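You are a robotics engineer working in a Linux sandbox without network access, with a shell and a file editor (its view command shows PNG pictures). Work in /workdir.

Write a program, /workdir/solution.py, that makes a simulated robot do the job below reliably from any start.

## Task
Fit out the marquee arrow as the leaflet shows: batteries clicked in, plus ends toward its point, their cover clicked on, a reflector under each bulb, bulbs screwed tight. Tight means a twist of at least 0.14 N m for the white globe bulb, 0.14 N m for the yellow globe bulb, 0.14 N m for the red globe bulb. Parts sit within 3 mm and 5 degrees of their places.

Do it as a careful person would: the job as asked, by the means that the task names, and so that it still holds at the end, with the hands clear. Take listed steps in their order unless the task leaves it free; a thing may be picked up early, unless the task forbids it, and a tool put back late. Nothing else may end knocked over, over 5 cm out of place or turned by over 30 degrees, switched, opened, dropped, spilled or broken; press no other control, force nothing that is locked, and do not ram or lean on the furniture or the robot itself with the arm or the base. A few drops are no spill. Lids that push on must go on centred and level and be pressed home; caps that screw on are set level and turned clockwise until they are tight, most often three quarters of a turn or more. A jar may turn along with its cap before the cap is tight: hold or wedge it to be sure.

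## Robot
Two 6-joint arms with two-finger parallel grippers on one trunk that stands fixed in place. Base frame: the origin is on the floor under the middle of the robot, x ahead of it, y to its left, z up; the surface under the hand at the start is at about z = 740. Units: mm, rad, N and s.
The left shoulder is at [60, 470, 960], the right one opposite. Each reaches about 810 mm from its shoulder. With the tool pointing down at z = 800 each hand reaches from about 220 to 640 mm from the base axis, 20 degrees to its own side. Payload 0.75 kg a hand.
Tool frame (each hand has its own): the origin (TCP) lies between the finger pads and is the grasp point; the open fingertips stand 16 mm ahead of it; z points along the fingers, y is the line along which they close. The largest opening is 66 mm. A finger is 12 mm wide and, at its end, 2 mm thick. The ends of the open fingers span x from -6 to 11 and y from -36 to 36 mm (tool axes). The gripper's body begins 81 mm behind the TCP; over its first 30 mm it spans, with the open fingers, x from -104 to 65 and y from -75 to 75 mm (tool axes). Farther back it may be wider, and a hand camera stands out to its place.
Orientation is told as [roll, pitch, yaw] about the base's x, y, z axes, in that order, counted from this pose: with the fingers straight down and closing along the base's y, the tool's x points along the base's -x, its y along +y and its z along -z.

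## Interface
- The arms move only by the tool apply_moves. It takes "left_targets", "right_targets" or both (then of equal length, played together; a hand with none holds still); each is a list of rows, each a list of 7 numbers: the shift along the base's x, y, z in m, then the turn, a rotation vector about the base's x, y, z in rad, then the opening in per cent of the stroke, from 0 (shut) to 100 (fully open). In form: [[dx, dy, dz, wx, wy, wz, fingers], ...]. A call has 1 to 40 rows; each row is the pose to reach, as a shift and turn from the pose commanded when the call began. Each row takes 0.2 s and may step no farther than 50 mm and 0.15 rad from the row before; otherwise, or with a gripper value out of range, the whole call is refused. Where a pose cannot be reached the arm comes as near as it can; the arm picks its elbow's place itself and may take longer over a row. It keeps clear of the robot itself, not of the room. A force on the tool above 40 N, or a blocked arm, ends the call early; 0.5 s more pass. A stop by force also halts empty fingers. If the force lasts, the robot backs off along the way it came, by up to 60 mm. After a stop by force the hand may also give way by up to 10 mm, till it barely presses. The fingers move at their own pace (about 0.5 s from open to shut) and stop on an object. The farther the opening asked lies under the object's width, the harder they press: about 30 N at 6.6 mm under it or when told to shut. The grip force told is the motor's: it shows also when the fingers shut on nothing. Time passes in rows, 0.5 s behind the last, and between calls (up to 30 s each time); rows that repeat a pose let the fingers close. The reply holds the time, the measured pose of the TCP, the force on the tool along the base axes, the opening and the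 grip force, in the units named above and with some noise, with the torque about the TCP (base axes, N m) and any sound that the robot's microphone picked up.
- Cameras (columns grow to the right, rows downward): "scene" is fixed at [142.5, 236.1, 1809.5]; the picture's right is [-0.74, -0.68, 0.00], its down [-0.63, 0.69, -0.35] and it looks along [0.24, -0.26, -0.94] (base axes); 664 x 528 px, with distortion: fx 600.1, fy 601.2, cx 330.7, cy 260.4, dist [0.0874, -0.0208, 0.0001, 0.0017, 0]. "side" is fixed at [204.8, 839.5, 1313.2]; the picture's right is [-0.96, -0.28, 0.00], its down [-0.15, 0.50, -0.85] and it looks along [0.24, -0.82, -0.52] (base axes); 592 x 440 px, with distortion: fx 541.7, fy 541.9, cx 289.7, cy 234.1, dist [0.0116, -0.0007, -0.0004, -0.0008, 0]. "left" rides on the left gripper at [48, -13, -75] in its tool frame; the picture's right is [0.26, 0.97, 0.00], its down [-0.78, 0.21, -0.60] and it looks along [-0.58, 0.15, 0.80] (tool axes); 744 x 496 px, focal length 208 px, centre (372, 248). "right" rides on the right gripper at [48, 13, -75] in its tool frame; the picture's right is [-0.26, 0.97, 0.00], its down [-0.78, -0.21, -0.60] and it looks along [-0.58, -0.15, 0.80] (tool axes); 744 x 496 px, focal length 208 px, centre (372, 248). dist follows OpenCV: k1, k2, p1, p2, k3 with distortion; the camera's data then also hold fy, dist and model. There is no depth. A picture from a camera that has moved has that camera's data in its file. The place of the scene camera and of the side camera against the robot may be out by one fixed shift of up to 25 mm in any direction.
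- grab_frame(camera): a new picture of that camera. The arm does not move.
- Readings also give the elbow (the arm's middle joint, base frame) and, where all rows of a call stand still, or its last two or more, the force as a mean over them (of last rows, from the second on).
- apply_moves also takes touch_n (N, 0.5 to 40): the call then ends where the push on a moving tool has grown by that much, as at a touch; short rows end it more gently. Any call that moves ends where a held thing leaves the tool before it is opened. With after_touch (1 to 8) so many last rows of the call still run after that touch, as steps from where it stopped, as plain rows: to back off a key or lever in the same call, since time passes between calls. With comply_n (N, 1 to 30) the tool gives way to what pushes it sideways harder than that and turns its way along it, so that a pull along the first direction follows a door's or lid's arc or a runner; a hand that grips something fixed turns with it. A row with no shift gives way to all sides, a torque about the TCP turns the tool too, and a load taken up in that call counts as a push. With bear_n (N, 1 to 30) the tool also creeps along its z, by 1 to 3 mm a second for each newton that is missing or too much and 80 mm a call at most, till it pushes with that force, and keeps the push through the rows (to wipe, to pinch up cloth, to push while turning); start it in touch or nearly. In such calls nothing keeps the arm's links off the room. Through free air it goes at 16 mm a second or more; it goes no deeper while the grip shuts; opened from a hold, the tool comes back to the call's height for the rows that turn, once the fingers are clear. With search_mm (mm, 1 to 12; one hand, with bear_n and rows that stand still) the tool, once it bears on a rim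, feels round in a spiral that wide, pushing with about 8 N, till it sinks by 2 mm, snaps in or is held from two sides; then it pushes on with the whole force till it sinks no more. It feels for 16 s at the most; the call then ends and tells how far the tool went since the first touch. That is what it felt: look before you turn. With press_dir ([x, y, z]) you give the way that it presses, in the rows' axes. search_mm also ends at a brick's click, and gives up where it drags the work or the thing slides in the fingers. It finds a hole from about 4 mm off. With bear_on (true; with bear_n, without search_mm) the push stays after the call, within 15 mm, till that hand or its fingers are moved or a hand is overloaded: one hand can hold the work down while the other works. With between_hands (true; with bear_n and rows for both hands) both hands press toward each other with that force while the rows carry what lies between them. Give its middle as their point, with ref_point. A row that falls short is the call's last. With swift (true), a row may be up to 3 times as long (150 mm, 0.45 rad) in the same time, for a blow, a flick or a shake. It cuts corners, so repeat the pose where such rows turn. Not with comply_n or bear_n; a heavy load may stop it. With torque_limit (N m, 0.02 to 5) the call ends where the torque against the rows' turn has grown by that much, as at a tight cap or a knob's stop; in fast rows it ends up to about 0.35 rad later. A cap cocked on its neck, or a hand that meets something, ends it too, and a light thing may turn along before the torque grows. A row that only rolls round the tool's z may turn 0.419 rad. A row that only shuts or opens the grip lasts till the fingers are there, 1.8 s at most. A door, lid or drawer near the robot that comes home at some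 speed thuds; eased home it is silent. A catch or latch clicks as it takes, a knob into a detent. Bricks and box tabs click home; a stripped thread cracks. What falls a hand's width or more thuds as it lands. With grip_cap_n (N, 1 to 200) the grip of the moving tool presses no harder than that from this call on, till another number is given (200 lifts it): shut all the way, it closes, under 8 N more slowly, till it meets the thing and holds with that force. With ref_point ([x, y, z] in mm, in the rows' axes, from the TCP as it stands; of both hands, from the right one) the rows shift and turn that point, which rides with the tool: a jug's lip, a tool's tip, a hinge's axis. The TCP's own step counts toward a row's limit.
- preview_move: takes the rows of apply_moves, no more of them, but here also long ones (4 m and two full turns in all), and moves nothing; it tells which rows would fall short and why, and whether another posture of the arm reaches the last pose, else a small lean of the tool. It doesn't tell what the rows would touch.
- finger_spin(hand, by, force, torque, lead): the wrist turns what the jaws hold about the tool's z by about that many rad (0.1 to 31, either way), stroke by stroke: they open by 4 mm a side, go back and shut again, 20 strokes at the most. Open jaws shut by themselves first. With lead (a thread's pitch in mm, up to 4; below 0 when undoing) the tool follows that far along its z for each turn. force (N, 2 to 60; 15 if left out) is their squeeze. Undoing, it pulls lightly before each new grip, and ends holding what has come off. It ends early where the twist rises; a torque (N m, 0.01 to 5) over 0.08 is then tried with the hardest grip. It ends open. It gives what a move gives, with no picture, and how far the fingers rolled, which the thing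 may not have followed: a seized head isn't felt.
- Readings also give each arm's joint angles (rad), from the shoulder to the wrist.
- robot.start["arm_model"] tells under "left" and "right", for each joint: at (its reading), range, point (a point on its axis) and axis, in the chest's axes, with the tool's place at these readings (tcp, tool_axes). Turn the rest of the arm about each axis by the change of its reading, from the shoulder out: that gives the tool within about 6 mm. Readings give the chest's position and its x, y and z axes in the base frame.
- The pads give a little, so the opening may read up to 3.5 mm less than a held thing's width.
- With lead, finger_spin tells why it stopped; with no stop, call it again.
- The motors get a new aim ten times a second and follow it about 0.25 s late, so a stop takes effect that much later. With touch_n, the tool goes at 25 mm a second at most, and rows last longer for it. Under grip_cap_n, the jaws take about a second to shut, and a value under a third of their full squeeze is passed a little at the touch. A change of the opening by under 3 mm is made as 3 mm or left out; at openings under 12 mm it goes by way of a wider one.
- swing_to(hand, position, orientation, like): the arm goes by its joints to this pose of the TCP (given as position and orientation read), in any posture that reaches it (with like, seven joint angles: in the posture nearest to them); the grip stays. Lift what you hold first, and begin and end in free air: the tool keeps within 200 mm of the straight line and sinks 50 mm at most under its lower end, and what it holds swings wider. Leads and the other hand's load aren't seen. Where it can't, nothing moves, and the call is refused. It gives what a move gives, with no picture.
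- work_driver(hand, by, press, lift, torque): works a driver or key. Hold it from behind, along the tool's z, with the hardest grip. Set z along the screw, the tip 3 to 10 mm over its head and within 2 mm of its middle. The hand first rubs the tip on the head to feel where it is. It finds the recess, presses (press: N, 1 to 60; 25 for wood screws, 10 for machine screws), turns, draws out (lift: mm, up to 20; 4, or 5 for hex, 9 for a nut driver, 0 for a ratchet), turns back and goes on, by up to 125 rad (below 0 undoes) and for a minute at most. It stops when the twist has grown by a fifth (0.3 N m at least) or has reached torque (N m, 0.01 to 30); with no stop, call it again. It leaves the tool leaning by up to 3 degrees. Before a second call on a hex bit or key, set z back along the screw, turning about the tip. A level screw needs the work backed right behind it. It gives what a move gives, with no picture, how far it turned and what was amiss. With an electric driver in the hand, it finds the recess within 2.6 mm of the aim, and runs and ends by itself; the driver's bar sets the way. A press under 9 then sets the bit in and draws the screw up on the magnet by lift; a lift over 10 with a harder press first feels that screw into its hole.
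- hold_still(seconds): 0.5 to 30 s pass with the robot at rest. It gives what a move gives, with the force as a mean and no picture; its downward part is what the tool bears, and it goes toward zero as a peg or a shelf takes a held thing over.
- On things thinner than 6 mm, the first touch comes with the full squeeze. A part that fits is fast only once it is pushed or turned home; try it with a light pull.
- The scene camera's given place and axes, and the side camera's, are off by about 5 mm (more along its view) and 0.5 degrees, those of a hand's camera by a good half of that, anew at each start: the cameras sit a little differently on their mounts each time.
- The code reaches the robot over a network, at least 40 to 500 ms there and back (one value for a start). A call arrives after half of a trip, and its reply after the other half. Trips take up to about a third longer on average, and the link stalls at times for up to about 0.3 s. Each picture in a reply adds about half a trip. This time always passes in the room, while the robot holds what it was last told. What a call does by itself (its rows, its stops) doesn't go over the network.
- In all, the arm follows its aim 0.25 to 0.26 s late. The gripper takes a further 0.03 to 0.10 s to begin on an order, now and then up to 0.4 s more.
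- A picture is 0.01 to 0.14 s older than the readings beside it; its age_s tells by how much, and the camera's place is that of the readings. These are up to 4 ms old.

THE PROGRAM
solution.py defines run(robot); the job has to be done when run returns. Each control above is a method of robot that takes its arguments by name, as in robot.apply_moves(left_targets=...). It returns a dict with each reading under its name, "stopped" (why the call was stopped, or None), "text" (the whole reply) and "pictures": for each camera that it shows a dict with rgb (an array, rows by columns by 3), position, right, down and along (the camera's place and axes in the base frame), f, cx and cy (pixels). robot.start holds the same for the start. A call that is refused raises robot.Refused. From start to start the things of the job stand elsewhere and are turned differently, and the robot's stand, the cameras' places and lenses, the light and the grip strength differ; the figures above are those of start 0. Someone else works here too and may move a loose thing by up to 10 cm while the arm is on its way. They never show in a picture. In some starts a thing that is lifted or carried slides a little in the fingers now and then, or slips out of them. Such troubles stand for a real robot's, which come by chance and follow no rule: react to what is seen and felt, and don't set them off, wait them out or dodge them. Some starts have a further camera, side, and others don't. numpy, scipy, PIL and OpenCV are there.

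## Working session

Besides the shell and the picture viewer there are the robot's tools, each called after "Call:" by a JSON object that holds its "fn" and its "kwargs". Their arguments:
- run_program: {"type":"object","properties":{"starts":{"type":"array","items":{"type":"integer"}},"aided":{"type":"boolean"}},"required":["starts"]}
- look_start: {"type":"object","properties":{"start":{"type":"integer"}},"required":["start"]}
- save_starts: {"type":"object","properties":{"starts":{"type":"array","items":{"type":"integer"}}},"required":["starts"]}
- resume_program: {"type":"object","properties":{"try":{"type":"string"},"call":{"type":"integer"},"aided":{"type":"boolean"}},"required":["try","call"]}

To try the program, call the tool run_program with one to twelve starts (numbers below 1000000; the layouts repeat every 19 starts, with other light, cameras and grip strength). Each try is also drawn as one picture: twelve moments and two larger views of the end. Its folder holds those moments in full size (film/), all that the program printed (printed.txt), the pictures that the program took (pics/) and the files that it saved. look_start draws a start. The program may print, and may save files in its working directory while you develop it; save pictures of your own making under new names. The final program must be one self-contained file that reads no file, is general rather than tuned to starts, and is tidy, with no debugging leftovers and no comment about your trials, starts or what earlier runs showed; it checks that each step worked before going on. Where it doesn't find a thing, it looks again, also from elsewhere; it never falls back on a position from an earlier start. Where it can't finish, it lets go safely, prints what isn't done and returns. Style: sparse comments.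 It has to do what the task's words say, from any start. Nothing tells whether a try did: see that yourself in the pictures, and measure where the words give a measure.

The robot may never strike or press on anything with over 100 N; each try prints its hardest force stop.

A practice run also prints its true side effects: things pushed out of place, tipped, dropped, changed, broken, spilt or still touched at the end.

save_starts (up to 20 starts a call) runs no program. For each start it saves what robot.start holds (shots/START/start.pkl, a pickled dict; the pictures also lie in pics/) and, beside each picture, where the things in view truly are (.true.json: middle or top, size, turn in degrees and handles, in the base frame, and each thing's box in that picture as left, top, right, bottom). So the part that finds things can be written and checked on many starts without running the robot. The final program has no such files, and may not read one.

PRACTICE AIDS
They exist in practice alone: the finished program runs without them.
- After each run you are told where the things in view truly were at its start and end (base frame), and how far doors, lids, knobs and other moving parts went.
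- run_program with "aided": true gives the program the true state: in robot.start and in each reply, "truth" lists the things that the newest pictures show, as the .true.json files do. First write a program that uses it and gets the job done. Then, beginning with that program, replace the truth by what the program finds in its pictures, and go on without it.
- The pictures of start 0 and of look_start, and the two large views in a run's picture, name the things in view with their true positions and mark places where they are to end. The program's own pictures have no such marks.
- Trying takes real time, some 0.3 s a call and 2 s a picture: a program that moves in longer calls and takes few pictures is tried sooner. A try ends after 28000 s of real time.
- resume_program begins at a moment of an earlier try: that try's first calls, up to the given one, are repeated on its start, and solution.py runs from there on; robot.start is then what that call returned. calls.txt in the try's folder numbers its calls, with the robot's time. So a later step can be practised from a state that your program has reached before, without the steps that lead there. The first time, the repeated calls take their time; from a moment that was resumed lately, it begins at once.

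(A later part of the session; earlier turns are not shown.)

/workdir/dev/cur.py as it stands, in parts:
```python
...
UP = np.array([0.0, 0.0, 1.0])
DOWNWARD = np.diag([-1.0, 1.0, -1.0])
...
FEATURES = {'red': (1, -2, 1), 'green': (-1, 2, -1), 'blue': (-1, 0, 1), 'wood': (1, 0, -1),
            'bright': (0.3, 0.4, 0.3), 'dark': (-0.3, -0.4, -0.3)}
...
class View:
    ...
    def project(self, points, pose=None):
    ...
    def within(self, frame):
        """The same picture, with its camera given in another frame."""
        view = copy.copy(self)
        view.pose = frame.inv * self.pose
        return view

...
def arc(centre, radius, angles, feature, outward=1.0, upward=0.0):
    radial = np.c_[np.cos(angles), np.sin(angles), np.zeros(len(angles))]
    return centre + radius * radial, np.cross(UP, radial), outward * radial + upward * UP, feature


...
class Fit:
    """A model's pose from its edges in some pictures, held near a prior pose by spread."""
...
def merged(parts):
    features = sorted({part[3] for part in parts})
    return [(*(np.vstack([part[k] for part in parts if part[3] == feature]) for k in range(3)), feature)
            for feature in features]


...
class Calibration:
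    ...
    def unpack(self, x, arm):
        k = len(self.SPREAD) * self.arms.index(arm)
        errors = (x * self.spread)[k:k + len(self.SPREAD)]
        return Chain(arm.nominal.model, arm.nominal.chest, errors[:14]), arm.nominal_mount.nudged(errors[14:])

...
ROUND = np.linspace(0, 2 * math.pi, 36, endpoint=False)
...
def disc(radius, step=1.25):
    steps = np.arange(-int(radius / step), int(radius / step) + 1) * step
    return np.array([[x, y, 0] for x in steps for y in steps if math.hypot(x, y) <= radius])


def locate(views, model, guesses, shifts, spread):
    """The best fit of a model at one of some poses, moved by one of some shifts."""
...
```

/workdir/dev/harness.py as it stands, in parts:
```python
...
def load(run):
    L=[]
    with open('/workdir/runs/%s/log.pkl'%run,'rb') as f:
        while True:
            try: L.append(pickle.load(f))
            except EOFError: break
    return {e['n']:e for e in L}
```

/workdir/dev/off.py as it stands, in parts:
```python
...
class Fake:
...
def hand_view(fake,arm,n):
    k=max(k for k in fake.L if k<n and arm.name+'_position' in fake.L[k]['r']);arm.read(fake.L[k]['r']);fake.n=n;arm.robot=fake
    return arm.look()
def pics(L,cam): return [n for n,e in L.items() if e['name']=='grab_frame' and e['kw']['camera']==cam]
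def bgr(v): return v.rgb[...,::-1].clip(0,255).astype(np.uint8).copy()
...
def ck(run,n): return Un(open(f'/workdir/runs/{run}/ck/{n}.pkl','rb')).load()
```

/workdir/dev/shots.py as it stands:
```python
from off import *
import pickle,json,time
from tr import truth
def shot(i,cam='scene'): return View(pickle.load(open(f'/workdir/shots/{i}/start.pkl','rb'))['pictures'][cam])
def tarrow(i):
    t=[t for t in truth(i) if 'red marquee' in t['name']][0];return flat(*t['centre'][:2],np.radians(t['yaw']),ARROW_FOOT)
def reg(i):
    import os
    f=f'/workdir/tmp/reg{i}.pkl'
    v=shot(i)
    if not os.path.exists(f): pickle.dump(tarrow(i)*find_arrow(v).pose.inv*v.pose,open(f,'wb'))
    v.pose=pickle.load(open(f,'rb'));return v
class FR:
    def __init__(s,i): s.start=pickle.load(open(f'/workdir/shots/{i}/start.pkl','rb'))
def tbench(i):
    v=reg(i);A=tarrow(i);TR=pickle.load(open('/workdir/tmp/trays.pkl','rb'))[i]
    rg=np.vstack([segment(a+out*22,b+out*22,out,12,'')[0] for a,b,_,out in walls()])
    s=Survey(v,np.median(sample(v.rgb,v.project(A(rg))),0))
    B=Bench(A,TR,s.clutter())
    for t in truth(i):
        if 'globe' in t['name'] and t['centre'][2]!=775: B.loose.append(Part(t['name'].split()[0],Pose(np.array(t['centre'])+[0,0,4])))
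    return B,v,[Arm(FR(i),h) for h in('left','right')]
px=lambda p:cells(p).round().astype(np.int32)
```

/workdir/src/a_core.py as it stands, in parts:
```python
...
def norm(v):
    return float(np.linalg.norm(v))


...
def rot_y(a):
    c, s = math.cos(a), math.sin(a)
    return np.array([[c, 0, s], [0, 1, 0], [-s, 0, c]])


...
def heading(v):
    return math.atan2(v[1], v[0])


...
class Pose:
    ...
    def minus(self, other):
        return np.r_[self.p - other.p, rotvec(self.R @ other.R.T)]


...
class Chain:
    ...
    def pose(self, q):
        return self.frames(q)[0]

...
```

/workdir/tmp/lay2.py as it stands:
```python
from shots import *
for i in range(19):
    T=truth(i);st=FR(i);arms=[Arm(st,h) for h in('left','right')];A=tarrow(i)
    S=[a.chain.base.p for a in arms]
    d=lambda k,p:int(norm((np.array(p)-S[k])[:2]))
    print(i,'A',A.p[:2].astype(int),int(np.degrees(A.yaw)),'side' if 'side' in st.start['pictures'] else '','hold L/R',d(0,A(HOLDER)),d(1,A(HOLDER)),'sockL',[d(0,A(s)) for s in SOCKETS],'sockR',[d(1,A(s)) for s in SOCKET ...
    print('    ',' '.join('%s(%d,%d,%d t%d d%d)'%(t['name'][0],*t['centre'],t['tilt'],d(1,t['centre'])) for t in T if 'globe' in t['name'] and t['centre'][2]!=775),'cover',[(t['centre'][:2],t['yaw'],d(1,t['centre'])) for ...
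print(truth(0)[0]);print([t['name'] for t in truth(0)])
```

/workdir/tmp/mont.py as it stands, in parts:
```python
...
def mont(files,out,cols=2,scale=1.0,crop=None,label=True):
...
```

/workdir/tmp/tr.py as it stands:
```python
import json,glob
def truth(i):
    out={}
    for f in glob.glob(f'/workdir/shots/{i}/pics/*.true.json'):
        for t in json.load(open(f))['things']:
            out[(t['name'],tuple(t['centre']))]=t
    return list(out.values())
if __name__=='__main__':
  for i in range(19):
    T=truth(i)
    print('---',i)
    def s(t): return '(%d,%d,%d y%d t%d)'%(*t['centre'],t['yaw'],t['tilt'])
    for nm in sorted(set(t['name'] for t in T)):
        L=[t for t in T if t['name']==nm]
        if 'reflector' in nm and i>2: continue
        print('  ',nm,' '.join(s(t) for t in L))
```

```bash
cd /workdir; cat build.py; cat dev/j.py; cat dev/harness.py; cat dev/off.py; cat tmp/t_list.py; ls runs | tail -20; cat trc py
```

```text
"""python3 build.py            -> final solution.py
python3 build.py exp.py [resume_dir call] -> dev solution (dev/cur.py + harness + experiment)"""
import sys,glob,shutil
src=''.join(open(f).read() for f in sorted(glob.glob('/workdir/src/*.py')))
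open('/workdir/dev/cur.py','w').write(src)
if len(sys.argv)==1:
    open('/workdir/solution.py','w').write(''.join(l for l in src.splitlines(True) if not l.rstrip().endswith('#D')))
elif sys.argv[1]!='-':
    exp=open(sys.argv[1]).read()
    res=sys.argv[2:] 
    open('/workdir/solution.py','w').write(f'''import sys
sys.path.insert(0,'/workdir/dev')
from cur import *
import cur, harness
from harness import checkpoint, restore, truth, P
RESUME={res!r}
{exp}
def run(robot):
    harness.launch(robot, main, RESUME)
''')
def main(robot):
    job = restore() if RESUME else Job(robot)
    stop = int(RESUME[2]) if len(RESUME) > 2 else STOP
    if stop < 14: cur.STEPS[stop:] = []
    try:
        job.work()
    except Trouble as t:
        P('GAVE UP', t, job.remaining)
    job.leave()
    P('time', job.hands[1].reply['time_s'], job.hands[0].reply['time_s'])
STOP = 9
import pickle,cv2,numpy as np,time,traceback,io,os,glob,sys,shutil
np.set_printoptions(linewidth=200,suppress=True,precision=2)
H=None
def P(*a):
    if not isinstance(H,Proxy): return
    s=' '.join(('%.3g'%x if abs(x)<100 else '%.1f'%x) if isinstance(x,float) else str(x) for x in a)
    with open('trace.txt','a') as f: f.write('[%d] %s\n'%(H.n,s))
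def pack(r):
    r=dict(r)
    if r.get('pictures'):
        r['pictures']={c:dict(p,rgb=cv2.imencode('.png',np.ascontiguousarray(p['rgb']),[cv2.IMWRITE_PNG_COMPRESSION,1])[1].tobytes()) for c,p in r['pictures'].items()}
    return r
def unpack(r):
    r=dict(r)
    if r.get('pictures'):
        r['pictures']={c:dict(p,rgb=cv2.imdecode(np.frombuffer(p['rgb'],np.uint8),1)) for c,p in r['pictures'].items()}
    return r
class Proxy:
    def __init__(s,robot,n=0):
        s.real=robot;s.start=robot.start;s.Refused=robot.Refused;s.n=n;s.truth=robot.start.get('truth')
        s.f=open('log.pkl','wb');s.put(dict(n=n,name='start',kw={},r=pack(robot.start)))
    def put(s,e): pickle.dump(e,s.f);s.f.flush()
    def __getattr__(s,name):
        if name.startswith('__'): raise AttributeError(name)
        def call(**kw):
            r=getattr(s.real,name)(**kw);s.n+=1
            if r.get('truth') is not None: s.truth=r['truth']
            s.put(dict(n=s.n,name=name,kw=kw,r=pack(r)))
            if r.get('stopped'): P('stopped:',r['stopped'])
            for line in r.get('text','').split('\n'):
                if line and not line.startswith(('left','right','chest','time_s','stops so far')) and name!='grab_frame' and not (r.get('stopped') and r['stopped'] in line): P('  >',line[:260])
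            return r
        return call
def truth(name=''):
    T=H.truth['things'] if isinstance(H.truth,dict) else H.truth
    return [t for t in T if name in t['name']]
def tb(name,near=None):
    if H is None or not getattr(H,'truth',None): return ''
    T=truth({'white':'white g','yellow':'yellow g','red':'red g','battery':'green b','reflector':'silver'}.get(name,name))
    if near is not None: T=sorted(T,key=lambda t:np.linalg.norm(np.array(t['centre'][:2])-near[:2]))[:1]
    return 'TRUE '+' | '.join('%s y%g t%g'%(t['centre'],t['yaw'],t['tilt']) for t in T)
class Pk(pickle.Pickler):
    def persistent_id(s,o): return 'robot' if isinstance(o,Proxy) else None
class Un(pickle.Unpickler):
    def persistent_load(s,i): return H
def checkpoint(obj,label=''):
    if not isinstance(H,Proxy): return
    os.makedirs('ck',exist_ok=True)
    with open('ck/%d.pkl'%H.n,'wb') as f: Pk(f).dump(obj)
    P('checkpoint',label)
def restore(path=None):
    return Un(open(path or H.resume,'rb')).load()
def launch(robot,main,resume):
    global H
    H=Proxy(robot,int(resume[1]) if resume else 0)
    H.__dict__['resume']='/workdir/runs/%s/ck/%s.pkl'%tuple(resume[:2]) if resume else None
    shutil.copy('/workdir/dev/cur.py','cur.py.txt')
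    t=time.time()
    try: main(H)
    except Exception:
        P(traceback.format_exc());print(traceback.format_exc()[-1500:])
    P('end; real %.0f s cpu %.0f s'%(time.time()-t,time.process_time()))
def load(run):
    L=[]
    with open('/workdir/runs/%s/log.pkl'%run,'rb') as f:
        while True:
            try: L.append(pickle.load(f))
            except EOFError: break
    return {e['n']:e for e in L}
import sys;sys.path.insert(0,'/workdir/dev');sys.path.insert(0,'/workdir/tmp')
from cur import *
import cur
from harness import load,unpack,Un
from mont import mont
np.set_printoptions(linewidth=220,suppress=True,precision=2)
class Fake:
    def __init__(s,L): s.start=unpack(L[min(L)]['r']);s.L=L
    def grab_frame(s,camera): return unpack(s.L[s.n]['r'])
def hand_view(fake,arm,n):
    k=max(k for k in fake.L if k<n and arm.name+'_position' in fake.L[k]['r']);arm.read(fake.L[k]['r']);fake.n=n;arm.robot=fake
    return arm.look()
def pics(L,cam): return [n for n,e in L.items() if e['name']=='grab_frame' and e['kw']['camera']==cam]
def bgr(v): return v.rgb[...,::-1].clip(0,255).astype(np.uint8).copy()
def draw(v,model,pose,im=None,s=1,col=(0,255,0)):
    if im is None: im=cv2.resize(bgr(v),None,fx=s,fy=s,interpolation=cv2.INTER_CUBIC)
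    for places,*_ in model(pose.inv(v.pose.p)):
        for uv in v.project(pose(places)): cv2.circle(im,tuple((((uv+.5)*s-.5)*8).round().astype(int)),6,col,-1,cv2.LINE_AA,3)
    return im
def ck(run,n): return Un(open(f'/workdir/runs/{run}/ck/{n}.pkl','rb')).load()
from shots import *
import sys
NM={'white':'white g','yellow':'yellow g','red':'red g','battery':'green b','reflector':'silver','cover':'cover'}
def tjob(i):
    B,v,_=tbench(i);J=Job(FR(i));J.bench=B
    for h in J.hands: h.bench=B
    J.list_parts(J.survey(v,B.arrow));return J
if __name__=='__main__':
  for i in range(19):
    t=time.time();J=tjob(i);out=[]
    for p in J.bench.loose:
        T=[t for t in truth(i) if NM[p.kind] in t['name']]
        e=min([norm((np.array(t['centre'])-p.pose.p)[:2]) for t in T],default=999)
        out.append('%s%s%.0f/%.1f'%('!!' if e>14 else '',p.kind[:3],e,p.score))
    print(i,len(out),' '.join(out),'%.1fs'%(time.time()-t))
004_start4
005_start4
006_start4
007_start4
008_start4
009_start1
009_start4
010_start4
011_start4
012_start4
013_start4
014_start4
015_start4
016_start1
016_start4
017_start1
018_start17
019_start17
020_start17
021_start1
#!/bin/bash
# tr RUN [tail lines]
cat /workdir/runs/$1*/trace.txt | sed 's/\.0\([],]\)/\1/g; s/  */ /g; s/\[ /[/g; s/ \]/]/g' | cut -c1-${W:-230} | tail -${2:-1000}
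#!/bin/bash
PYTHONPATH=/workdir/dev:/workdir/tmp:$PYTHONPATH exec python3 "$@"
```

View /workdir/start0/pics/000_scene.png

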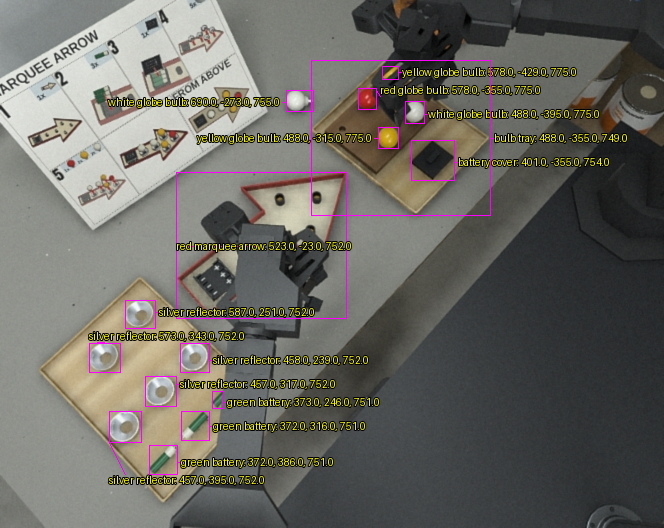

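```bash
cd /workdir; ./py tmp/lay2.py 2>&1 | head -40; cat dev/shots.py; ls runs/016_start4 runs/016_start4/ck runs/016_start1/ck
```

```text
0 A [523 -23] -95 side hold L/R 593 753 sockL [633, 677, 747, 684, 755] sockR [696, 642, 634, 571, 563]
     w(690,-273,755 t69 d660) cover [([401.0, -355.0], -90.0, 360)] refl [404, 425, 460, 528, 570] bat [323, 348, 385] rackb [434, 455, 519, 530]
1 A [446  20] -93 side hold L/R 502 740 sockL [545, 594, 664, 606, 678] sockR [680, 622, 607, 552, 536]
     r(543,-223,755 t69 d542) cover [([301.0, -305.0], -90.0, 292)] refl [304, 320, 354, 424, 424] bat [220, 242, 279] rackb [351, 386, 427, 481]
2 A [457  23] -178 side hold L/R 694 730 sockL [643, 596, 600, 527, 533] sockR [679, 631, 562, 634, 565]
     w(572,-274,773 t0 d548) cover [([359.0, -311.0], -117.0, 338)] refl [365, 387, 422, 466, 530] bat [284, 309, 347] rackb [394, 416, 480, 490]
3 A [463 -20] -90 side hold L/R 535 712 sockL [583, 636, 706, 653, 724] sockR [656, 602, 596, 532, 525]
     w(649,-268,755 t69 d622) cover [([350.0, -353.0], -89.0, 312)] refl [383, 386, 406, 477, 487] bat [297, 302, 324] rackb [385, 408, 470, 482]
4 A [413 -20] -90 side hold L/R 498 685 sockL [550, 605, 675, 627, 698] sockR [626, 570, 559, 499, 488]
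     w(550,-263,755 t69 d531) r(627,-331,762 t112 d583) cover [([317.0, -327.0], -80.0, 294)] refl [315, 342, 384, 446, 456] bat [237, 269, 315] rackb [336, 362, 420]
5 A [418 -21] -89 side hold L/R 501 686 sockL [553, 609, 679, 631, 702] sockR [628, 572, 563, 502, 492]
     w(345,-291,759 t69 d336) cover [([338.0, -360.0], -87.0, 298)] refl [312, 340, 382, 449, 482] bat [233, 267, 313] rackb [374, 393, 461, 470]
6 A [514  31] -92 side hold L/R 548 786 sockL [588, 633, 702, 639, 711] sockR [729, 674, 665, 604, 594]
     w(622,-233,766 t156 d610) r(487,-204,776 t1 d503) cover [([366.0, -306.0], -92.0, 347)] refl [350, 361, 389, 448, 464] bat [266, 280, 311] rackb [409, 442, 486]
7 A [431  21] -88 side hold L/R 480 727 sockL [530, 584, 654, 603, 674] sockR [669, 613, 604, 543, 533]
     w(648,-305,755 t69 d610) r(555,-215,755 t69 d557) cover [([285.0, -270.0], 168.0, 301)] refl [310, 322, 351, 431, 443] bat [226, 241, 273] rackb [346, 382, 423]
8 A [448 -83] -166 side hold L/R 736 670 sockL [702, 674, 700, 614, 643] sockR [607, 546, 476, 527, 455]
     r(625,-283,755 t69 d595) cover [([375.0, -371.0], 37.0, 330)] refl [385, 425, 474, 509, 572] bat [315, 359, 409] rackb [401, 403, 494, 498]
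9 A [532 -72] 87 side hold L/R 823 532 sockL [769, 717, 647, 713, 642] sockR [573, 618, 627, 688, 699]
     w(651,-500,755 t69 d591) cover [([411.0, -401.0], -91.0, 357)] refl [432, 458, 496, 534, 592] bat [354, 382, 421] rackb [437, 451, 526, 532]
10 A [575  41] -91 side hold L/R 593 830 sockL [630, 671, 740, 674, 745] sockR [775, 724, 720, 653, 649]
     w(523,-165,766 t156 d554) cover [([463.0, -307.0], -90.0, 434)] refl [453, 465, 488, 551, 567] bat [369, 382, 407] rackb [494, 520, 575, 591]
11 A [492  47] 180 side hold L/R 709 769 sockL [654, 603, 600, 533, 530] sockR [719, 672, 603, 676, 608]
     w(464,-154,755 t69 d513) r(425,-225,759 t69 d439) cover [([403.0, -309.0], -89.0, 379)] refl [416, 436, 468, 516, 582] bat [334, 357, 392] rackb [448, 474, 528]
12 A [462  35] -94 side hold L/R 507 763 sockL [547, 593, 663, 602, 674] sockR [702, 643, 628, 573, 556]
     w(636,-259,755 t69 d613) cover [([351.0, -305.0], -90.0, 334)] refl [360, 366, 388, 455, 468] bat [274, 282, 307] rackb [398, 429, 476, 496]
13 A [ 527 -133] -90 side hold L/R 658 666 sockL [710, 764, 834, 782, 854] sockR [618, 574, 583, 506, 518]
     w(681,-369,755 t69 d629) cover [([399.0, -459.0], -91.0, 339)] refl [444, 479, 525, 546, 615] bat [371, 409, 456] rackb [426, 428, 516, 519]
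14 A [454 -16] -169 side hold L/R 701 714 sockL [660, 624, 642, 560, 581] sockR [655, 599, 529, 588, 517]
     r(601,-189,755 t69 d609) cover [([353.0, -253.0], 49.0, 364)] refl [370, 379, 404, 481, 496] bat [285, 297, 324] rackb [407, 433, 489, 529]
15 A [508  11] 172 side hold L/R 755 745 sockL [696, 639, 628, 569, 556] sockR [698, 656, 588, 665, 600]
     w(727,-312,755 t69 d685) r(448,-208,766 t112 d468) cover [([401.0, -305.0], -90.0, 378)] refl [416, 434, 465, 516, 538] bat [334, 355, 387] rackb [445, 474, 525]
16 A [472  77] -85 side hold L/R 474 792 sockL [520, 570, 641, 586, 657] sockR [736, 683, 676, 612, 605]
     r(688,-272,755 t69 d658) cover [([366.0, -213.0], -91.0, 399)] refl [361, 365, 384, 455, 465] bat [276, 281, 303] rackb [416, 455, 488, 549]
17 A [429  44] -90 side hold L/R 468 749 sockL [514, 565, 635, 581, 652] sockR [688, 630, 617, 560, 545]
     w(362,-289,766 t112 d352) r(537,-273,773 t0 d516) cover [([325.0, -304.0], -86.0, 312)] refl [315, 322, 348, 410, 425] bat [230, 240, 269] rackb [378, 409, 458]
18 A [453 -77] -91 side hold L/R 568 662 sockL [620, 675, 745, 695, 766] sockR [606, 554, 551, 484, 481]
     w(560,-434,755 t69 d501) cover [([308.0, -358.0], -48.0, 272)] refl [329, 351, 388, 443, 495] bat [247, 275, 315] rackb [329, 344, 418, 423]
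{'name': 'red marquee arrow', 'centre': [523.0, -23.0, 752.0], 'size': [380.0, 230.0, 25.0], 'yaw': -95.0, 'tilt': 0, 'foot_top_z': [740.0, 765.0], 'box': [229, 173, 386, 281]}
['red marquee arrow', 'silver reflector', 'silver reflector', 'silver reflector', 'silver reflector', 'silver reflector', 'green battery', 'green battery', 'green battery', 'battery cover', 'white globe bulb', 'white globe bulb', 'yellow globe bulb', 'yellow globe bulb', 'red globe bulb', 'bulb tray']
from off import *
import pickle,json,time
from tr import truth
def shot(i,cam='scene'): return View(pickle.load(open(f'/workdir/shots/{i}/start.pkl','rb'))['pictures'][cam])
def tarrow(i):
    t=[t for t in truth(i) if 'red marquee' in t['name']][0];return flat(*t['centre'][:2],np.radians(t['yaw']),ARROW_FOOT)
def reg(i):
    import os
    f=f'/workdir/tmp/reg{i}.pkl'
    v=shot(i)
    if not os.path.exists(f): pickle.dump(tarrow(i)*find_arrow(v).pose.inv*v.pose,open(f,'wb'))
    v.pose=pickle.load(open(f,'rb'));return v
class FR:
    def __init__(s,i): s.start=pickle.load(open(f'/workdir/shots/{i}/start.pkl','rb'))
def tbench(i):
    v=reg(i);A=tarrow(i);TR=pickle.load(open('/workdir/tmp/trays.pkl','rb'))[i]
    rg=np.vstack([segment(a+out*22,b+out*22,out,12,'')[0] for a,b,_,out in walls()])
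    s=Survey(v,np.median(sample(v.rgb,v.project(A(rg))),0))
    B=Bench(A,TR,s.clutter())
    for t in truth(i):
        if 'globe' in t['name'] and t['centre'][2]!=775: B.loose.append(Part(t['name'].split()[0],Pose(np.array(t['centre'])+[0,0,4])))
    return B,v,[Arm(FR(i),h) for h in('left','right')]
px=lambda p:cells(p).round().astype(np.int32)
runs/016_start1/ck:
123.pkl
168.pkl
194.pkl
218.pkl
242.pkl
278.pkl
288.pkl
299.pkl
301.pkl
315.pkl
319.pkl
32.pkl
326.pkl
59.pkl
96.pkl

runs/016_start4:
calls.txt
ck
cur.py.txt
film
film.png
log.pkl
pics
printed.txt
solution.py
trace.txt

runs/016_start4/ck:
115.pkl
144.pkl
244.pkl
32.pkl
361.pkl
386.pkl
409.pkl
460.pkl
486.pkl
548.pkl
572.pkl
575.pkl
577.pkl
578.pkl
58.pkl
584.pkl
72.pkl
74.pkl
```

```bash
cd /workdir; W=150 ./trc 016_start4 | grep -E "seated|checkpoint|TROUBLE" | head -40; cat tmp/mont.py; tail -5 runs/016_start4/printed.txt
```

```text
[32] checkpoint ('battery', 0)
[58] seated battery 0 [-0.6 0.27 0.52 -1.98 -0.01 1.2] 0.633 31 TRUE [413, 118, 756] y-90 t1
[58] checkpoint ('battery', 1)
[72] TROUBLE the seat is out of reach
[72] checkpoint trouble
[74] TROUBLE the seat is out of reach
[74] checkpoint trouble
[115] seated battery 1 [-0.43 0.31 -0.06 12.77 0.06 2.21] 0.902 37 TRUE [429, 118, 756] y-91 t44
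[115] checkpoint ('battery', 2)
[144] seated battery 2 [-0.11 0.3 0.67 23.63 0.04 -0.1] 0.776 38 TRUE [394, 118, 757] y-90 t6
[144] checkpoint ('cover', 0)
[244] TROUBLE the arrow cannot be slid where it is needed
[244] checkpoint trouble
[361] seated cover 0 [1.62 -0.81 0.69 14.11 25.23 1.98] 0.881 37 TRUE [238, 79, 769] y155 t0
[361] checkpoint ('reflector', 0)
[386] seated reflector 0 [0.17 0.22 0.04 8.32 2.16 0.04] 0.537 29 TRUE [302, 50, 753] y95 t0
[386] checkpoint ('reflector', 1)
[409] seated reflector 1 [-0.04 -0.69 -0.26 11.1 -2.65 -0.01] 0.648 35 TRUE [365, 19, 753] y52 t0
[409] checkpoint ('reflector', 2)
[460] seated reflector 2 [0.15 0. 0.54 14.57 -4.23 -0.01] 0.593 32 TRUE [433, 38, 753] y145 t0
[460] checkpoint ('reflector', 3)
[486] seated reflector 3 [-0.63 0.4 0.25 -9.96 7.18 0.03] 0.574 31 TRUE [395, -43, 753] y54 t0
[486] checkpoint ('reflector', 4)
[548] TROUBLE the reflector cannot be taken the right way round
[548] checkpoint trouble
[572] seated reflector 4 [-0.31 -0.38 1. 7.25 -19.03 -0.03] 0.259 14 TRUE [464, -26, 753] y9 t0
[572] TROUBLE the reflector is not in its seat
[572] checkpoint trouble
[575] TROUBLE a reflector cannot be gripped
[575] checkpoint trouble
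[577] TROUBLE a reflector cannot be gripped
[577] checkpoint trouble
[578] TROUBLE a reflector cannot be gripped
[578] checkpoint trouble
[584] TROUBLE the reflector is not where it was seen
[584] checkpoint trouble
import cv2,sys,numpy as np
def mont(files,out,cols=2,scale=1.0,crop=None,label=True):
    ims=[]
    for f in files:
        im=cv2.imread(f) if isinstance(f,str) else f
        if crop: im=im[crop[1]:crop[3],crop[0]:crop[2]]
        if scale!=1: im=cv2.resize(im,None,fx=scale,fy=scale,interpolation=cv2.INTER_CUBIC if scale>1 else cv2.INTER_AREA)
        im=im.copy()
        if label and isinstance(f,str): cv2.putText(im,f.split('/')[-1][:-4],(4,14),0,0.5,(0,255,255),1)
        ims.append(im)
    h=max(i.shape[0] for i in ims);w=max(i.shape[1] for i in ims)
    ims=[np.pad(i,((0,h-i.shape[0]),(0,w-i.shape[1]),(0,0))) for i in ims]
    while len(ims)%cols: ims.append(np.zeros_like(ims[0]))
    cv2.imwrite(out,np.vstack([np.hstack(ims[k:k+cols]) for k in range(0,len(ims),cols)]))
if __name__=='__main__':
    import argparse
    a=argparse.ArgumentParser();a.add_argument('f',nargs='+');a.add_argument('-c',type=int,default=2);a.add_argument('-s',type=float,default=1);a.add_argument('-r',default=None);a.add_argument('-o',default='/workdir/tmp/a.png')
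    a=a.parse_args()
    mont(a.f,a.o,a.c,a.s,[int(x) for x in a.r.split(',')] if a.r else None)
Trying again: the reflector is not in its seat
Trying again: a reflector cannot be gripped
Trying again: a reflector cannot be gripped
Trying again: a reflector cannot be gripped
Trying again: the reflector is not where it was seen
```

```bash
cd /workdir; cat > tmp/t_refl.py <<'E'
from off import *
L=load('016_start4');F=Fake(L);ims=[]
for n,k in ((386,1),(409,2),(460,3),(486,4),(572,5)):
    J=ck('016_start4',n);h=J.hands[0];B=J.bench
    v=hand_view(F,h,n)
    seat=B.arrow*B.seat('reflector',k-1)
    c=v.project(seat(16*UP)).astype(int)
    im=bgr(v)[c[1]-70:c[1]+70,c[0]-80:c[0]+80];ims.append(cv2.resize(im,None,fx=2,fy=2,interpolation=cv2.INTER_CUBIC))
ps=[n for n in pics(L,'left') if 361<n<572];print(ps)
for n in (380,403,454,480,566):
    m=max(p for p in ps if p<=n);im=unpack(L[m]['r'])['pictures']['left']['rgb'][...,::-1]
    ims.append(cv2.resize(im[160:300,292:452],None,fx=2,fy=2,interpolation=cv2.INTER_CUBIC))
mont(ims,'tmp/a.png',5)
E
./py tmp/t_refl.py
```

```text
[364, 367, 372, 374, 376, 386, 388, 391, 395, 397, 399, 409, 411, 414, 418, 420, 422, 441, 460, 462, 465, 472, 474, 476, 486, 488, 491, 495, 502, 505, 511, 518, 521, 529, 536, 539, 543, 553, 556, 560, 562, 564]
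```

View /workdir/tmp/a.png

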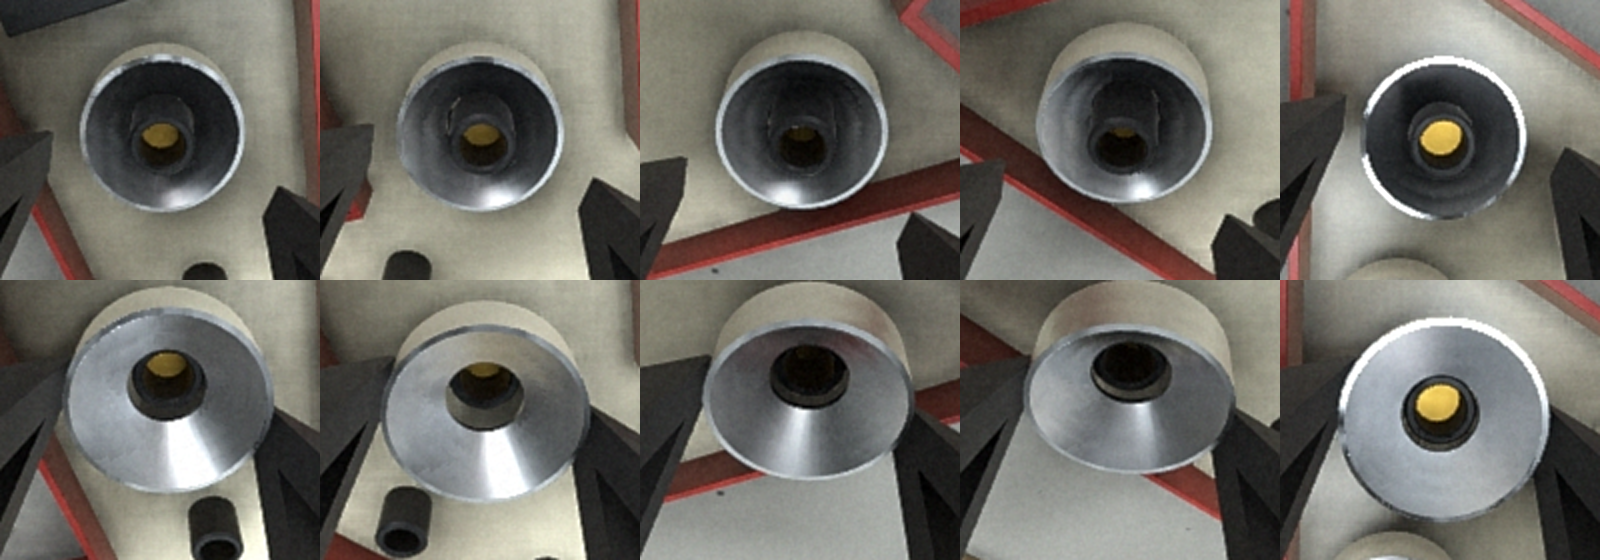

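```bash
cd /workdir; cat > tmp/t_refl.py <<'E'
from off import *
cur.FEATURES['silver']=(-0.8,0.3,1.1)
def m_new(eye): return merged([arc(16*UP,24.1,ROUND,'silver'),arc(3*UP,10,ROUND[::2],'silver',-1)])
def m_seat(eye): return merged([arc(16*UP,24.1,ROUND,'silver'),arc(16*UP,22.4,ROUND,'dark')])
for run,ns in (('016_start4',(386,409,460,486,572)),('016_start1',(194,218,242,278))):
  L=load(run);F=Fake(L);last=ns[0]-25
  for k,n in enumerate(ns):
    J=ck(run,n);h=J.hands[0];B=J.bench
    v=hand_view(F,h,n)
    seat=B.arrow*B.seat('reflector',k)
    for m in (reflector_model,m_seat):
        f=Fit([v],m,seat,[2,2,3,.06,.06,.06],(5,3,2,2));print('seat',n,f.pose.minus(seat)*[1,1,1,1e3,1e3,1e3],'%.2f'%f.score,f.count,end=' | ')
    print()
    for p in [p for p in pics(L,'left') if last<p<n]:
        v=hand_view(F,h,p)
        if not 44<v.width<49: continue
        vv=[v.within(h.tool)];best_=[]
        for m in (reflector_model,m_new):
            gs=[Pose([2.5,0,8],rot_y(t))*Pose([0,0,16],DOWNWARD) for t in np.arange(-.45,.46,.15)]
            f=locate(vv,m,gs,disc(5)[:,[0,2,1]],[2,.5,2,.04,.08,.04]);print('  held',p,f.pose.p,f.pose.R[:2,2],'%.2f'%f.score,f.count,end=' | ')
        print()
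    last=n
E
./py tmp/t_refl.py
```

```text
seat 386 [ 0.22  0.23  0.04 10.33 -2.61 -0.02] 0.50 27 | seat 386 [ 0.12  0.08 -0.21  3.61  3.48  0.  ] 0.90 65 | 
  held 372 [ 3.27 -0.   23.96] [ 0.01 -0.  ] 0.83 38 |   held 372 [ 3.34 -0.2  23.89] [0.01 0.01] 0.87 40 | 
  held 374 [ 2.41  0.19 24.99] [ 0.04 -0.  ] 0.63 29 |   held 374 [ 3.52 -0.16 23.81] [0.02 0.01] 0.74 34 | 
  held 376 [ 3.51  0.01 23.73] [ 0. -0.] 0.67 31 |   held 376 [ 3.39 -0.09 24.01] [0.02 0.01] 0.74 34 | 
seat 409 [-0.   -0.71 -0.48 12.09 -3.52 -0.01] 0.63 34 | seat 409 [-0.21 -0.8  -0.56  3.15 -0.42 -0.  ] 0.75 54 | 
  held 395 [ 1.15  0.08 22.95] [0.01 0.  ] 0.82 37 |   held 395 [ 1.62 -0.06 22.5 ] [-0.01 -0.  ] 0.84 38 | 
  held 397 [ 0.13  0.18 23.42] [-0.  0.] 0.62 28 |   held 397 [-2.42 -0.01 26.11] [ 0.32 -0.02] 0.52 24 | 
  held 399 [ 0.26  0.17 23.26] [-0.  0.] 0.67 30 |   held 399 [-1.09  0.13 25.03] [ 0.26 -0.02] 0.50 22 | 
seat 460 [ 0.2   0.04  0.31 15.08 -4.21  0.06] 0.54 29 | seat 460 [ 0.14 -0.16 -0.41  1.16  5.38 -0.01] 0.89 64 | 
  held 418 [ 5.4  -0.21 24.18] [-0.15  0.01] 0.59 27 |   held 418 [ 6.05 -0.21 23.48] [-0.16  0.02] 0.76 35 | 
  held 420 [ 5.44 -0.15 24.42] [-0.15  0.01] 0.52 24 |   held 420 [ 6.05 -0.21 23.58] [-0.16  0.01] 0.85 39 | 
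  held 422 [ 5.38 -0.1  24.49] [-0.15  0.01] 0.43 20 |   held 422 [ 5.88 -0.16 23.86] [-0.16  0.01] 0.78 36 | 
  held 441 [ 5.66 -0.08 24.8 ] [-0.18  0.01] 0.39 18 |   held 441 [ 6.77 -0.26 23.09] [-0.21  0.01] 0.87 40 | 
seat 486 [-0.66  0.45  0.29 -7.52  8.69  0.02] 0.59 32 | seat 486 [-0.48  0.42 -0.38 -3.49  2.63 -0.01] 0.75 54 | 
  held 472 [ 7.91  0.03 23.48] [-0.29 -0.01] 0.73 33 |   held 472 [ 8.29 -0.01 22.91] [-0.29 -0.  ] 0.82 36 | 
  held 474 [ 7.85  0.13 23.51] [-0.29 -0.01] 0.47 21 |   held 474 [ 8.44 -0.08 22.68] [-0.3 -0. ] 0.80 35 | 
  held 476 [ 8.22  0.17 23.52] [-0.3  -0.02] 0.42 19 |   held 476 [ 8.4  -0.06 22.79] [-0.29  0.  ] 0.84 37 | 
seat 572 [ -0.41  -0.35   0.34   8.96 -10.85  -0.01] 0.24 13 | seat 572 [-0.69  0.25 -0.65 -9.23 -9.74 -0.  ] 0.86 62 | 
  held 495 [ 2.48  0.02 24.72] [ 0.   -0.01] 0.82 37 |   held 495 [ 2.07 -0.06 25.43] [0.01 0.  ] 0.91 41 | 
  held 511 [ 4.44 -0.04 26.39] [ 0. -0.] 0.89 41 |   held 511 [ 5.09 -0.24 25.68] [-0.02  0.  ] 0.78 36 | 
  held 529 [ 6.37 -0.23 27.74] [-0.02  0.01] 0.87 40 |   held 529 [ 7.52 -0.48 26.19] [-0.06  0.01] 0.89 41 | 
  held 543 [-0.85 -0.38 23.43] [0.02 0.02] 0.73 33 |   held 543 [-0.28 -0.63 22.81] [0.01 0.03] 0.82 37 | 
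  held 560 [-4.01 -0.06 20.7 ] [ 0.33 -0.  ] 0.91 41 |   held 560 [-3.27 -0.22 20.34] [0.29 0.  ] 0.87 39 | 
  held 562 [-3.49 -0.19 20.29] [0.31 0.01] 0.53 24 |   held 562 [-4.13 -0.02 22.82] [0.29 0.01] 0.63 29 | 
  held 564 [-3.32 -0.14 20.3 ] [0.16 0.  ] 0.52 23 |   held 564 [-4.76  0.22 23.27] [0.32 0.01] 0.72 33 | 
seat 194 [-0.17  0.71 -0.68 14.21 -3.88  0.01] 0.61 33 | seat 194 [-0.45  0.62 -0.33 -3.49  0.73  0.03] 0.67 48 | 
  held 180 [ 2.17  0.09 22.89] [0.01 0.  ] 0.83 38 |   held 180 [ 2.86 -0.03 22.14] [-0.01  0.01] 0.83 38 | 
  held 182 [ 2.52  0.1  22.81] [-0.01  0.  ] 0.59 27 |   held 182 [-0.73  0.11 26.98] [ 0.31 -0.01] 0.59 27 | 
  held 184 [ 2.6   0.02 22.7 ] [-0.01  0.01] 0.63 29 |   held 184 [ 2.06 -0.12 23.51] [ 0.19 -0.01] 0.61 28 | 
seat 218 [-0.52  0.68 -0.7   5.98 -1.74  0.01] 0.59 32 | seat 218 [-0.67  0.7  -0.5  -3.51 -0.64 -0.02] 0.78 56 | 
  held 204 [ 2.79  0.15 23.51] [0.01 0.  ] 0.87 40 |   held 204 [ 3.16  0.02 23.27] [-0.01  0.  ] 0.72 33 | 
  held 206 [ 1.82  0.11 24.15] [0.07 0.02] 0.67 30 |   held 206 [-0.02  0.05 27.23] [ 0.29 -0.01] 0.65 30 | 
  held 208 [ 2.84 -0.05 23.  ] [0.03 0.01] 0.57 25 |   held 208 [ 0.09  0.04 26.98] [ 0.3  -0.01] 0.70 32 | 
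seat 242 [ 0.5   0.9  -0.01  7.98 -6.9   0.04] 0.59 32 | seat 242 [ 0.04  0.83  0.11  0.54  0.46 -0.02] 0.89 64 | 
  held 228 [ 6.68  0.03 23.09] [-0.3   0.01] 0.73 33 |   held 228 [ 6.6  -0.04 23.17] [-0.3   0.01] 0.84 38 | 
  held 230 [ 7.74 -0.19 22.2 ] [-0.17  0.03] 0.58 26 |   held 230 [ 8.01 -0.17 22.13] [-0.18  0.03] 0.76 34 | 
  held 232 [ 7.99 -0.21 22.04] [-0.18  0.03] 0.56 25 |   held 232 [ 8.11 -0.23 22.01] [-0.19  0.03] 0.73 33 | 
seat 278 [-0.47  0.04 -0.59 -9.06  4.32 -0.02] 0.56 30 | seat 278 [-0.58  0.46 -0.38 -5.96  1.85 -0.02] 0.57 41 | 
  held 255 [ 6.65  0.18 23.53] [-0.28 -0.  ] 0.84 38 |   held 255 [ 7.18  0.15 22.78] [-0.29  0.  ] 0.82 37 | 
  held 257 [ 6.62  0.13 23.57] [-0.28  0.  ] 0.51 23 |   held 257 [ 7.65 -0.06 22.06] [-0.29  0.02] 0.76 34 | 
  held 259 [ 6.77  0.09 23.43] [-0.29  0.  ] 0.49 22 |   held 259 [ 7.49 -0.07 22.37] [-0.29  0.02] 0.82 37 | 
```

```bash
cd /workdir; cat > tmp/t_refl.py <<'E'
from off import *
cur.FEATURES['s1']=(-0.8,0.3,1.1);cur.FEATURES['s2']=(-1.1,0.1,1.2);cur.FEATURES['s3']=(-1.5,0.2,1.5)
def mk(a,b,foot=False):
    def m(eye):
        ps=[arc(16*UP,24.1,ROUND,a),arc(3*UP,10,ROUND[::2],b,-1)]
        if foot: ps+=[arc(0*UP,24.1,heading(eye)+np.linspace(-.7,.7,7),'any')]*int(norm(eye[:2])>35)
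        return merged(ps)
    return m
Ms=[mk('blue','blue'),mk('s2','s2'),mk('s2','s1'),mk('s3','s1'),mk('s1','s1',True),mk('s2','s1',True)]
for run,ns in (('016_start4',(386,409,460,486,572)),('016_start1',(194,218,242,278))):
  L=load(run);F=Fake(L);last=ns[0]-25
  for k,n in enumerate(ns):
    J=ck(run,n);h=J.hands[0];B=J.bench
    for p in [p for p in pics(L,'left') if last<p<n]:
        v=hand_view(F,h,p)
        if not 44<v.width<49: continue
        vv=[v.within(h.tool)];print(p,end=' ')
        for m in Ms:
            gs=[Pose([2.5,0,8],rot_y(t))*Pose([0,0,16],DOWNWARD) for t in np.arange(-.45,.46,.075)]
            f=locate(vv,m,gs,disc(5)[:,[0,2,1]],[2,.5,2,.04,.08,.04]);print('%4.1f %4.1f %5.2f %.2f'%(f.pose.p[0],f.pose.p[2],f.pose.R[0,2],f.score),end=' | ')
        print()
    last=n;print()
E
./py tmp/t_refl.py
```

```text
372  3.3 24.0  0.01 0.83 |  3.4 23.8  0.01 0.87 |  3.4 23.8  0.01 0.89 |  3.4 23.8  0.01 0.89 |  2.9 24.4  0.02 0.91 |  2.9 24.3  0.02 0.89 | 
374  2.7 24.6  0.03 0.65 |  3.8 23.4 -0.01 0.87 |  3.6 23.5 -0.00 0.84 |  3.6 23.6 -0.00 0.87 |  3.1 24.4  0.03 0.75 |  3.1 24.2  0.01 0.81 | 
376  3.5 23.7  0.00 0.67 |  3.6 23.6  0.01 0.78 |  3.5 23.8  0.01 0.83 |  3.6 23.7  0.01 0.83 |  3.1 24.4  0.04 0.79 |  3.3 24.1  0.01 0.81 | 

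395  1.0 23.1  0.01 0.84 |  1.3 22.8  0.00 0.87 |  1.3 22.9  0.00 0.91 |  1.3 22.8  0.00 0.96 |  1.2 22.9  0.00 0.87 |  1.0 23.1  0.01 0.90 | 
397  0.1 23.4 -0.00 0.62 |  0.6 23.0  0.01 0.71 |  0.8 22.7  0.01 0.80 |  0.8 22.7  0.00 0.78 |  0.1 23.7  0.03 0.67 |  0.2 23.5  0.02 0.81 | 
399  0.3 23.3 -0.00 0.67 |  0.6 23.0  0.00 0.76 |  0.7 22.8  0.00 0.78 |  0.8 22.7 -0.00 0.78 |  0.2 23.5  0.03 0.73 |  0.3 23.4  0.01 0.81 | 

418  5.4 24.2 -0.15 0.59 |  5.8 23.8 -0.16 0.67 |  5.4 24.3 -0.15 0.74 |  5.3 24.4 -0.15 0.72 |  4.8 25.1 -0.13 0.64 |  5.1 24.7 -0.14 0.66 | 
420  5.4 24.4 -0.15 0.52 |  5.6 24.2 -0.15 0.76 |  5.7 24.1 -0.16 0.89 |  5.8 24.0 -0.16 0.93 |  5.2 24.8 -0.15 0.89 |  5.3 24.6 -0.15 0.92 | 
422  5.4 24.5 -0.15 0.43 |  5.4 24.6 -0.15 0.76 |  5.9 23.7 -0.16 0.87 |  6.1 23.4 -0.17 0.85 |  5.2 24.9 -0.15 0.83 |  5.2 24.9 -0.15 0.85 | 
441  6.4 24.2 -0.21 0.43 |  6.2 24.1 -0.20 0.78 |  6.1 24.2 -0.19 0.89 |  6.5 23.6 -0.20 0.89 |  5.8 24.6 -0.19 0.87 |  5.7 24.7 -0.19 0.92 | 

472  7.5 24.1 -0.28 0.78 |  8.1 23.2 -0.29 0.76 |  8.0 23.4 -0.29 0.89 |  8.0 23.4 -0.29 0.89 |  7.9 23.5 -0.29 0.83 |  7.4 24.2 -0.28 0.85 | 
474  7.9 23.5 -0.29 0.47 |  8.2 23.2 -0.29 0.84 |  8.4 22.7 -0.29 0.84 |  8.5 22.7 -0.30 0.89 |  7.3 24.4 -0.28 0.81 |  7.2 24.6 -0.27 0.83 | 
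476  8.2 23.5 -0.30 0.42 |  7.3 24.5 -0.28 0.87 |  8.4 22.9 -0.29 0.82 |  7.9 23.6 -0.29 0.87 |  7.6 24.1 -0.28 0.85 |  7.8 23.7 -0.29 0.85 | 

495  2.5 24.7  0.00 0.82 |  2.4 25.0  0.00 0.93 |  2.5 24.9  0.00 0.93 |  2.3 25.1  0.01 0.93 |  2.0 25.4  0.02 0.92 |  2.1 25.2  0.01 0.92 | 
511  4.4 26.4  0.00 0.89 |  4.7 26.2 -0.00 0.87 |  4.8 26.1 -0.01 0.89 |  4.7 26.1 -0.01 0.87 |  4.5 26.4  0.00 0.85 |  4.6 26.3 -0.00 0.92 | 
529  6.4 27.7 -0.02 0.85 |  6.5 27.6 -0.02 0.89 |  7.1 26.8 -0.04 0.91 |  6.8 27.2 -0.03 0.93 |  6.4 27.8 -0.02 0.89 |  6.3 27.9 -0.02 0.96 | 
543 -0.8 23.4  0.02 0.73 | -0.7 23.2  0.02 0.82 | -0.7 23.3  0.02 0.96 | -0.7 23.3  0.02 0.93 | -1.1 23.9  0.03 0.85 | -1.1 23.8  0.03 0.94 | 
560 -3.5 20.4  0.30 0.87 | -3.6 20.5  0.31 0.87 | -3.2 20.2  0.28 0.91 | -3.2 20.2  0.28 0.89 | -3.3 20.3  0.29 0.87 | -3.0 20.0  0.28 0.89 | 
562 -3.5 20.3  0.31 0.53 | -3.5 20.2  0.30 0.84 | -3.9 20.5  0.31 0.78 | -3.8 20.5  0.31 0.78 | -6.1 23.9  0.40 0.65 | -3.9 20.5  0.31 0.78 | 
564 -4.2 21.3  0.19 0.47 | -3.7 20.5  0.30 0.80 | -3.9 20.7  0.31 0.80 | -3.9 20.6  0.31 0.84 | -4.8 23.3  0.32 0.72 | -3.9 20.7  0.31 0.80 | 

180  2.2 22.9  0.01 0.83 |  2.3 22.8  0.00 0.93 |  2.3 22.7  0.00 0.91 |  2.5 22.6 -0.00 0.91 |  1.9 23.2  0.02 0.77 |  1.9 23.3  0.02 0.83 | 
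182  2.7 22.6 -0.02 0.63 |  2.5 22.7  0.01 0.78 |  3.1 21.9 -0.04 0.76 |  2.5 22.7  0.01 0.76 |  1.8 23.8  0.05 0.70 |  2.0 23.4  0.02 0.81 | 
184  2.6 22.7 -0.01 0.63 |  2.5 22.7  0.01 0.80 |  2.5 22.7  0.01 0.87 |  2.9 22.3 -0.03 0.85 |  1.8 23.7  0.04 0.72 |  2.2 23.2  0.02 0.89 | 

204  2.8 23.5  0.01 0.87 |  2.8 23.6  0.01 0.89 |  3.2 23.1 -0.01 0.91 |  3.8 22.3 -0.03 0.91 |  2.7 23.7  0.01 0.74 |  2.6 23.7  0.01 0.85 | 
206  2.4 23.5  0.05 0.69 |  3.4 22.3  0.02 0.82 |  3.4 22.3  0.02 0.84 |  3.3 22.5  0.03 0.91 |  2.2 23.9  0.09 0.78 |  2.2 23.8  0.08 0.86 | 
208  2.3 23.6  0.06 0.64 |  3.3 22.4  0.02 0.86 |  3.3 22.4  0.02 0.84 |  3.1 22.6  0.03 0.84 |  2.1 24.0  0.08 0.78 |  2.1 24.0  0.09 0.84 | 

228  6.3 23.6 -0.29 0.76 |  6.1 24.0 -0.29 0.82 |  7.2 22.3 -0.31 0.80 |  7.0 22.7 -0.31 0.84 |  6.0 24.1 -0.29 0.77 |  5.9 24.3 -0.28 0.85 | 
230  7.8 22.1 -0.18 0.58 |  8.0 22.0 -0.18 0.80 |  8.3 21.6 -0.19 0.84 |  8.3 21.6 -0.19 0.87 |  7.5 22.9 -0.17 0.73 |  7.5 22.7 -0.17 0.81 | 
232  8.0 22.0 -0.18 0.56 |  7.6 22.7 -0.18 0.87 |  8.4 21.5 -0.19 0.86 |  8.4 21.5 -0.19 0.84 |  7.7 22.5 -0.18 0.81 |  7.9 22.2 -0.18 0.83 | 

255  6.4 23.9 -0.28 0.87 |  6.7 23.5 -0.28 0.80 |  6.9 23.2 -0.29 0.84 |  7.1 23.0 -0.29 0.82 |  6.2 24.3 -0.28 0.81 |  6.5 23.8 -0.28 0.85 | 
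257  6.6 23.6 -0.28 0.51 |  7.3 22.6 -0.29 0.87 |  7.3 22.6 -0.29 0.91 |  6.9 23.3 -0.28 0.93 |  6.0 24.5 -0.29 0.80 |  7.2 22.8 -0.29 0.81 | 
259  6.8 23.4 -0.29 0.49 |  7.5 22.3 -0.31 0.86 |  7.5 22.2 -0.30 0.91 |  7.3 22.6 -0.29 0.93 |  6.7 23.3 -0.30 0.76 |  6.7 23.5 -0.29 0.84 | 
```

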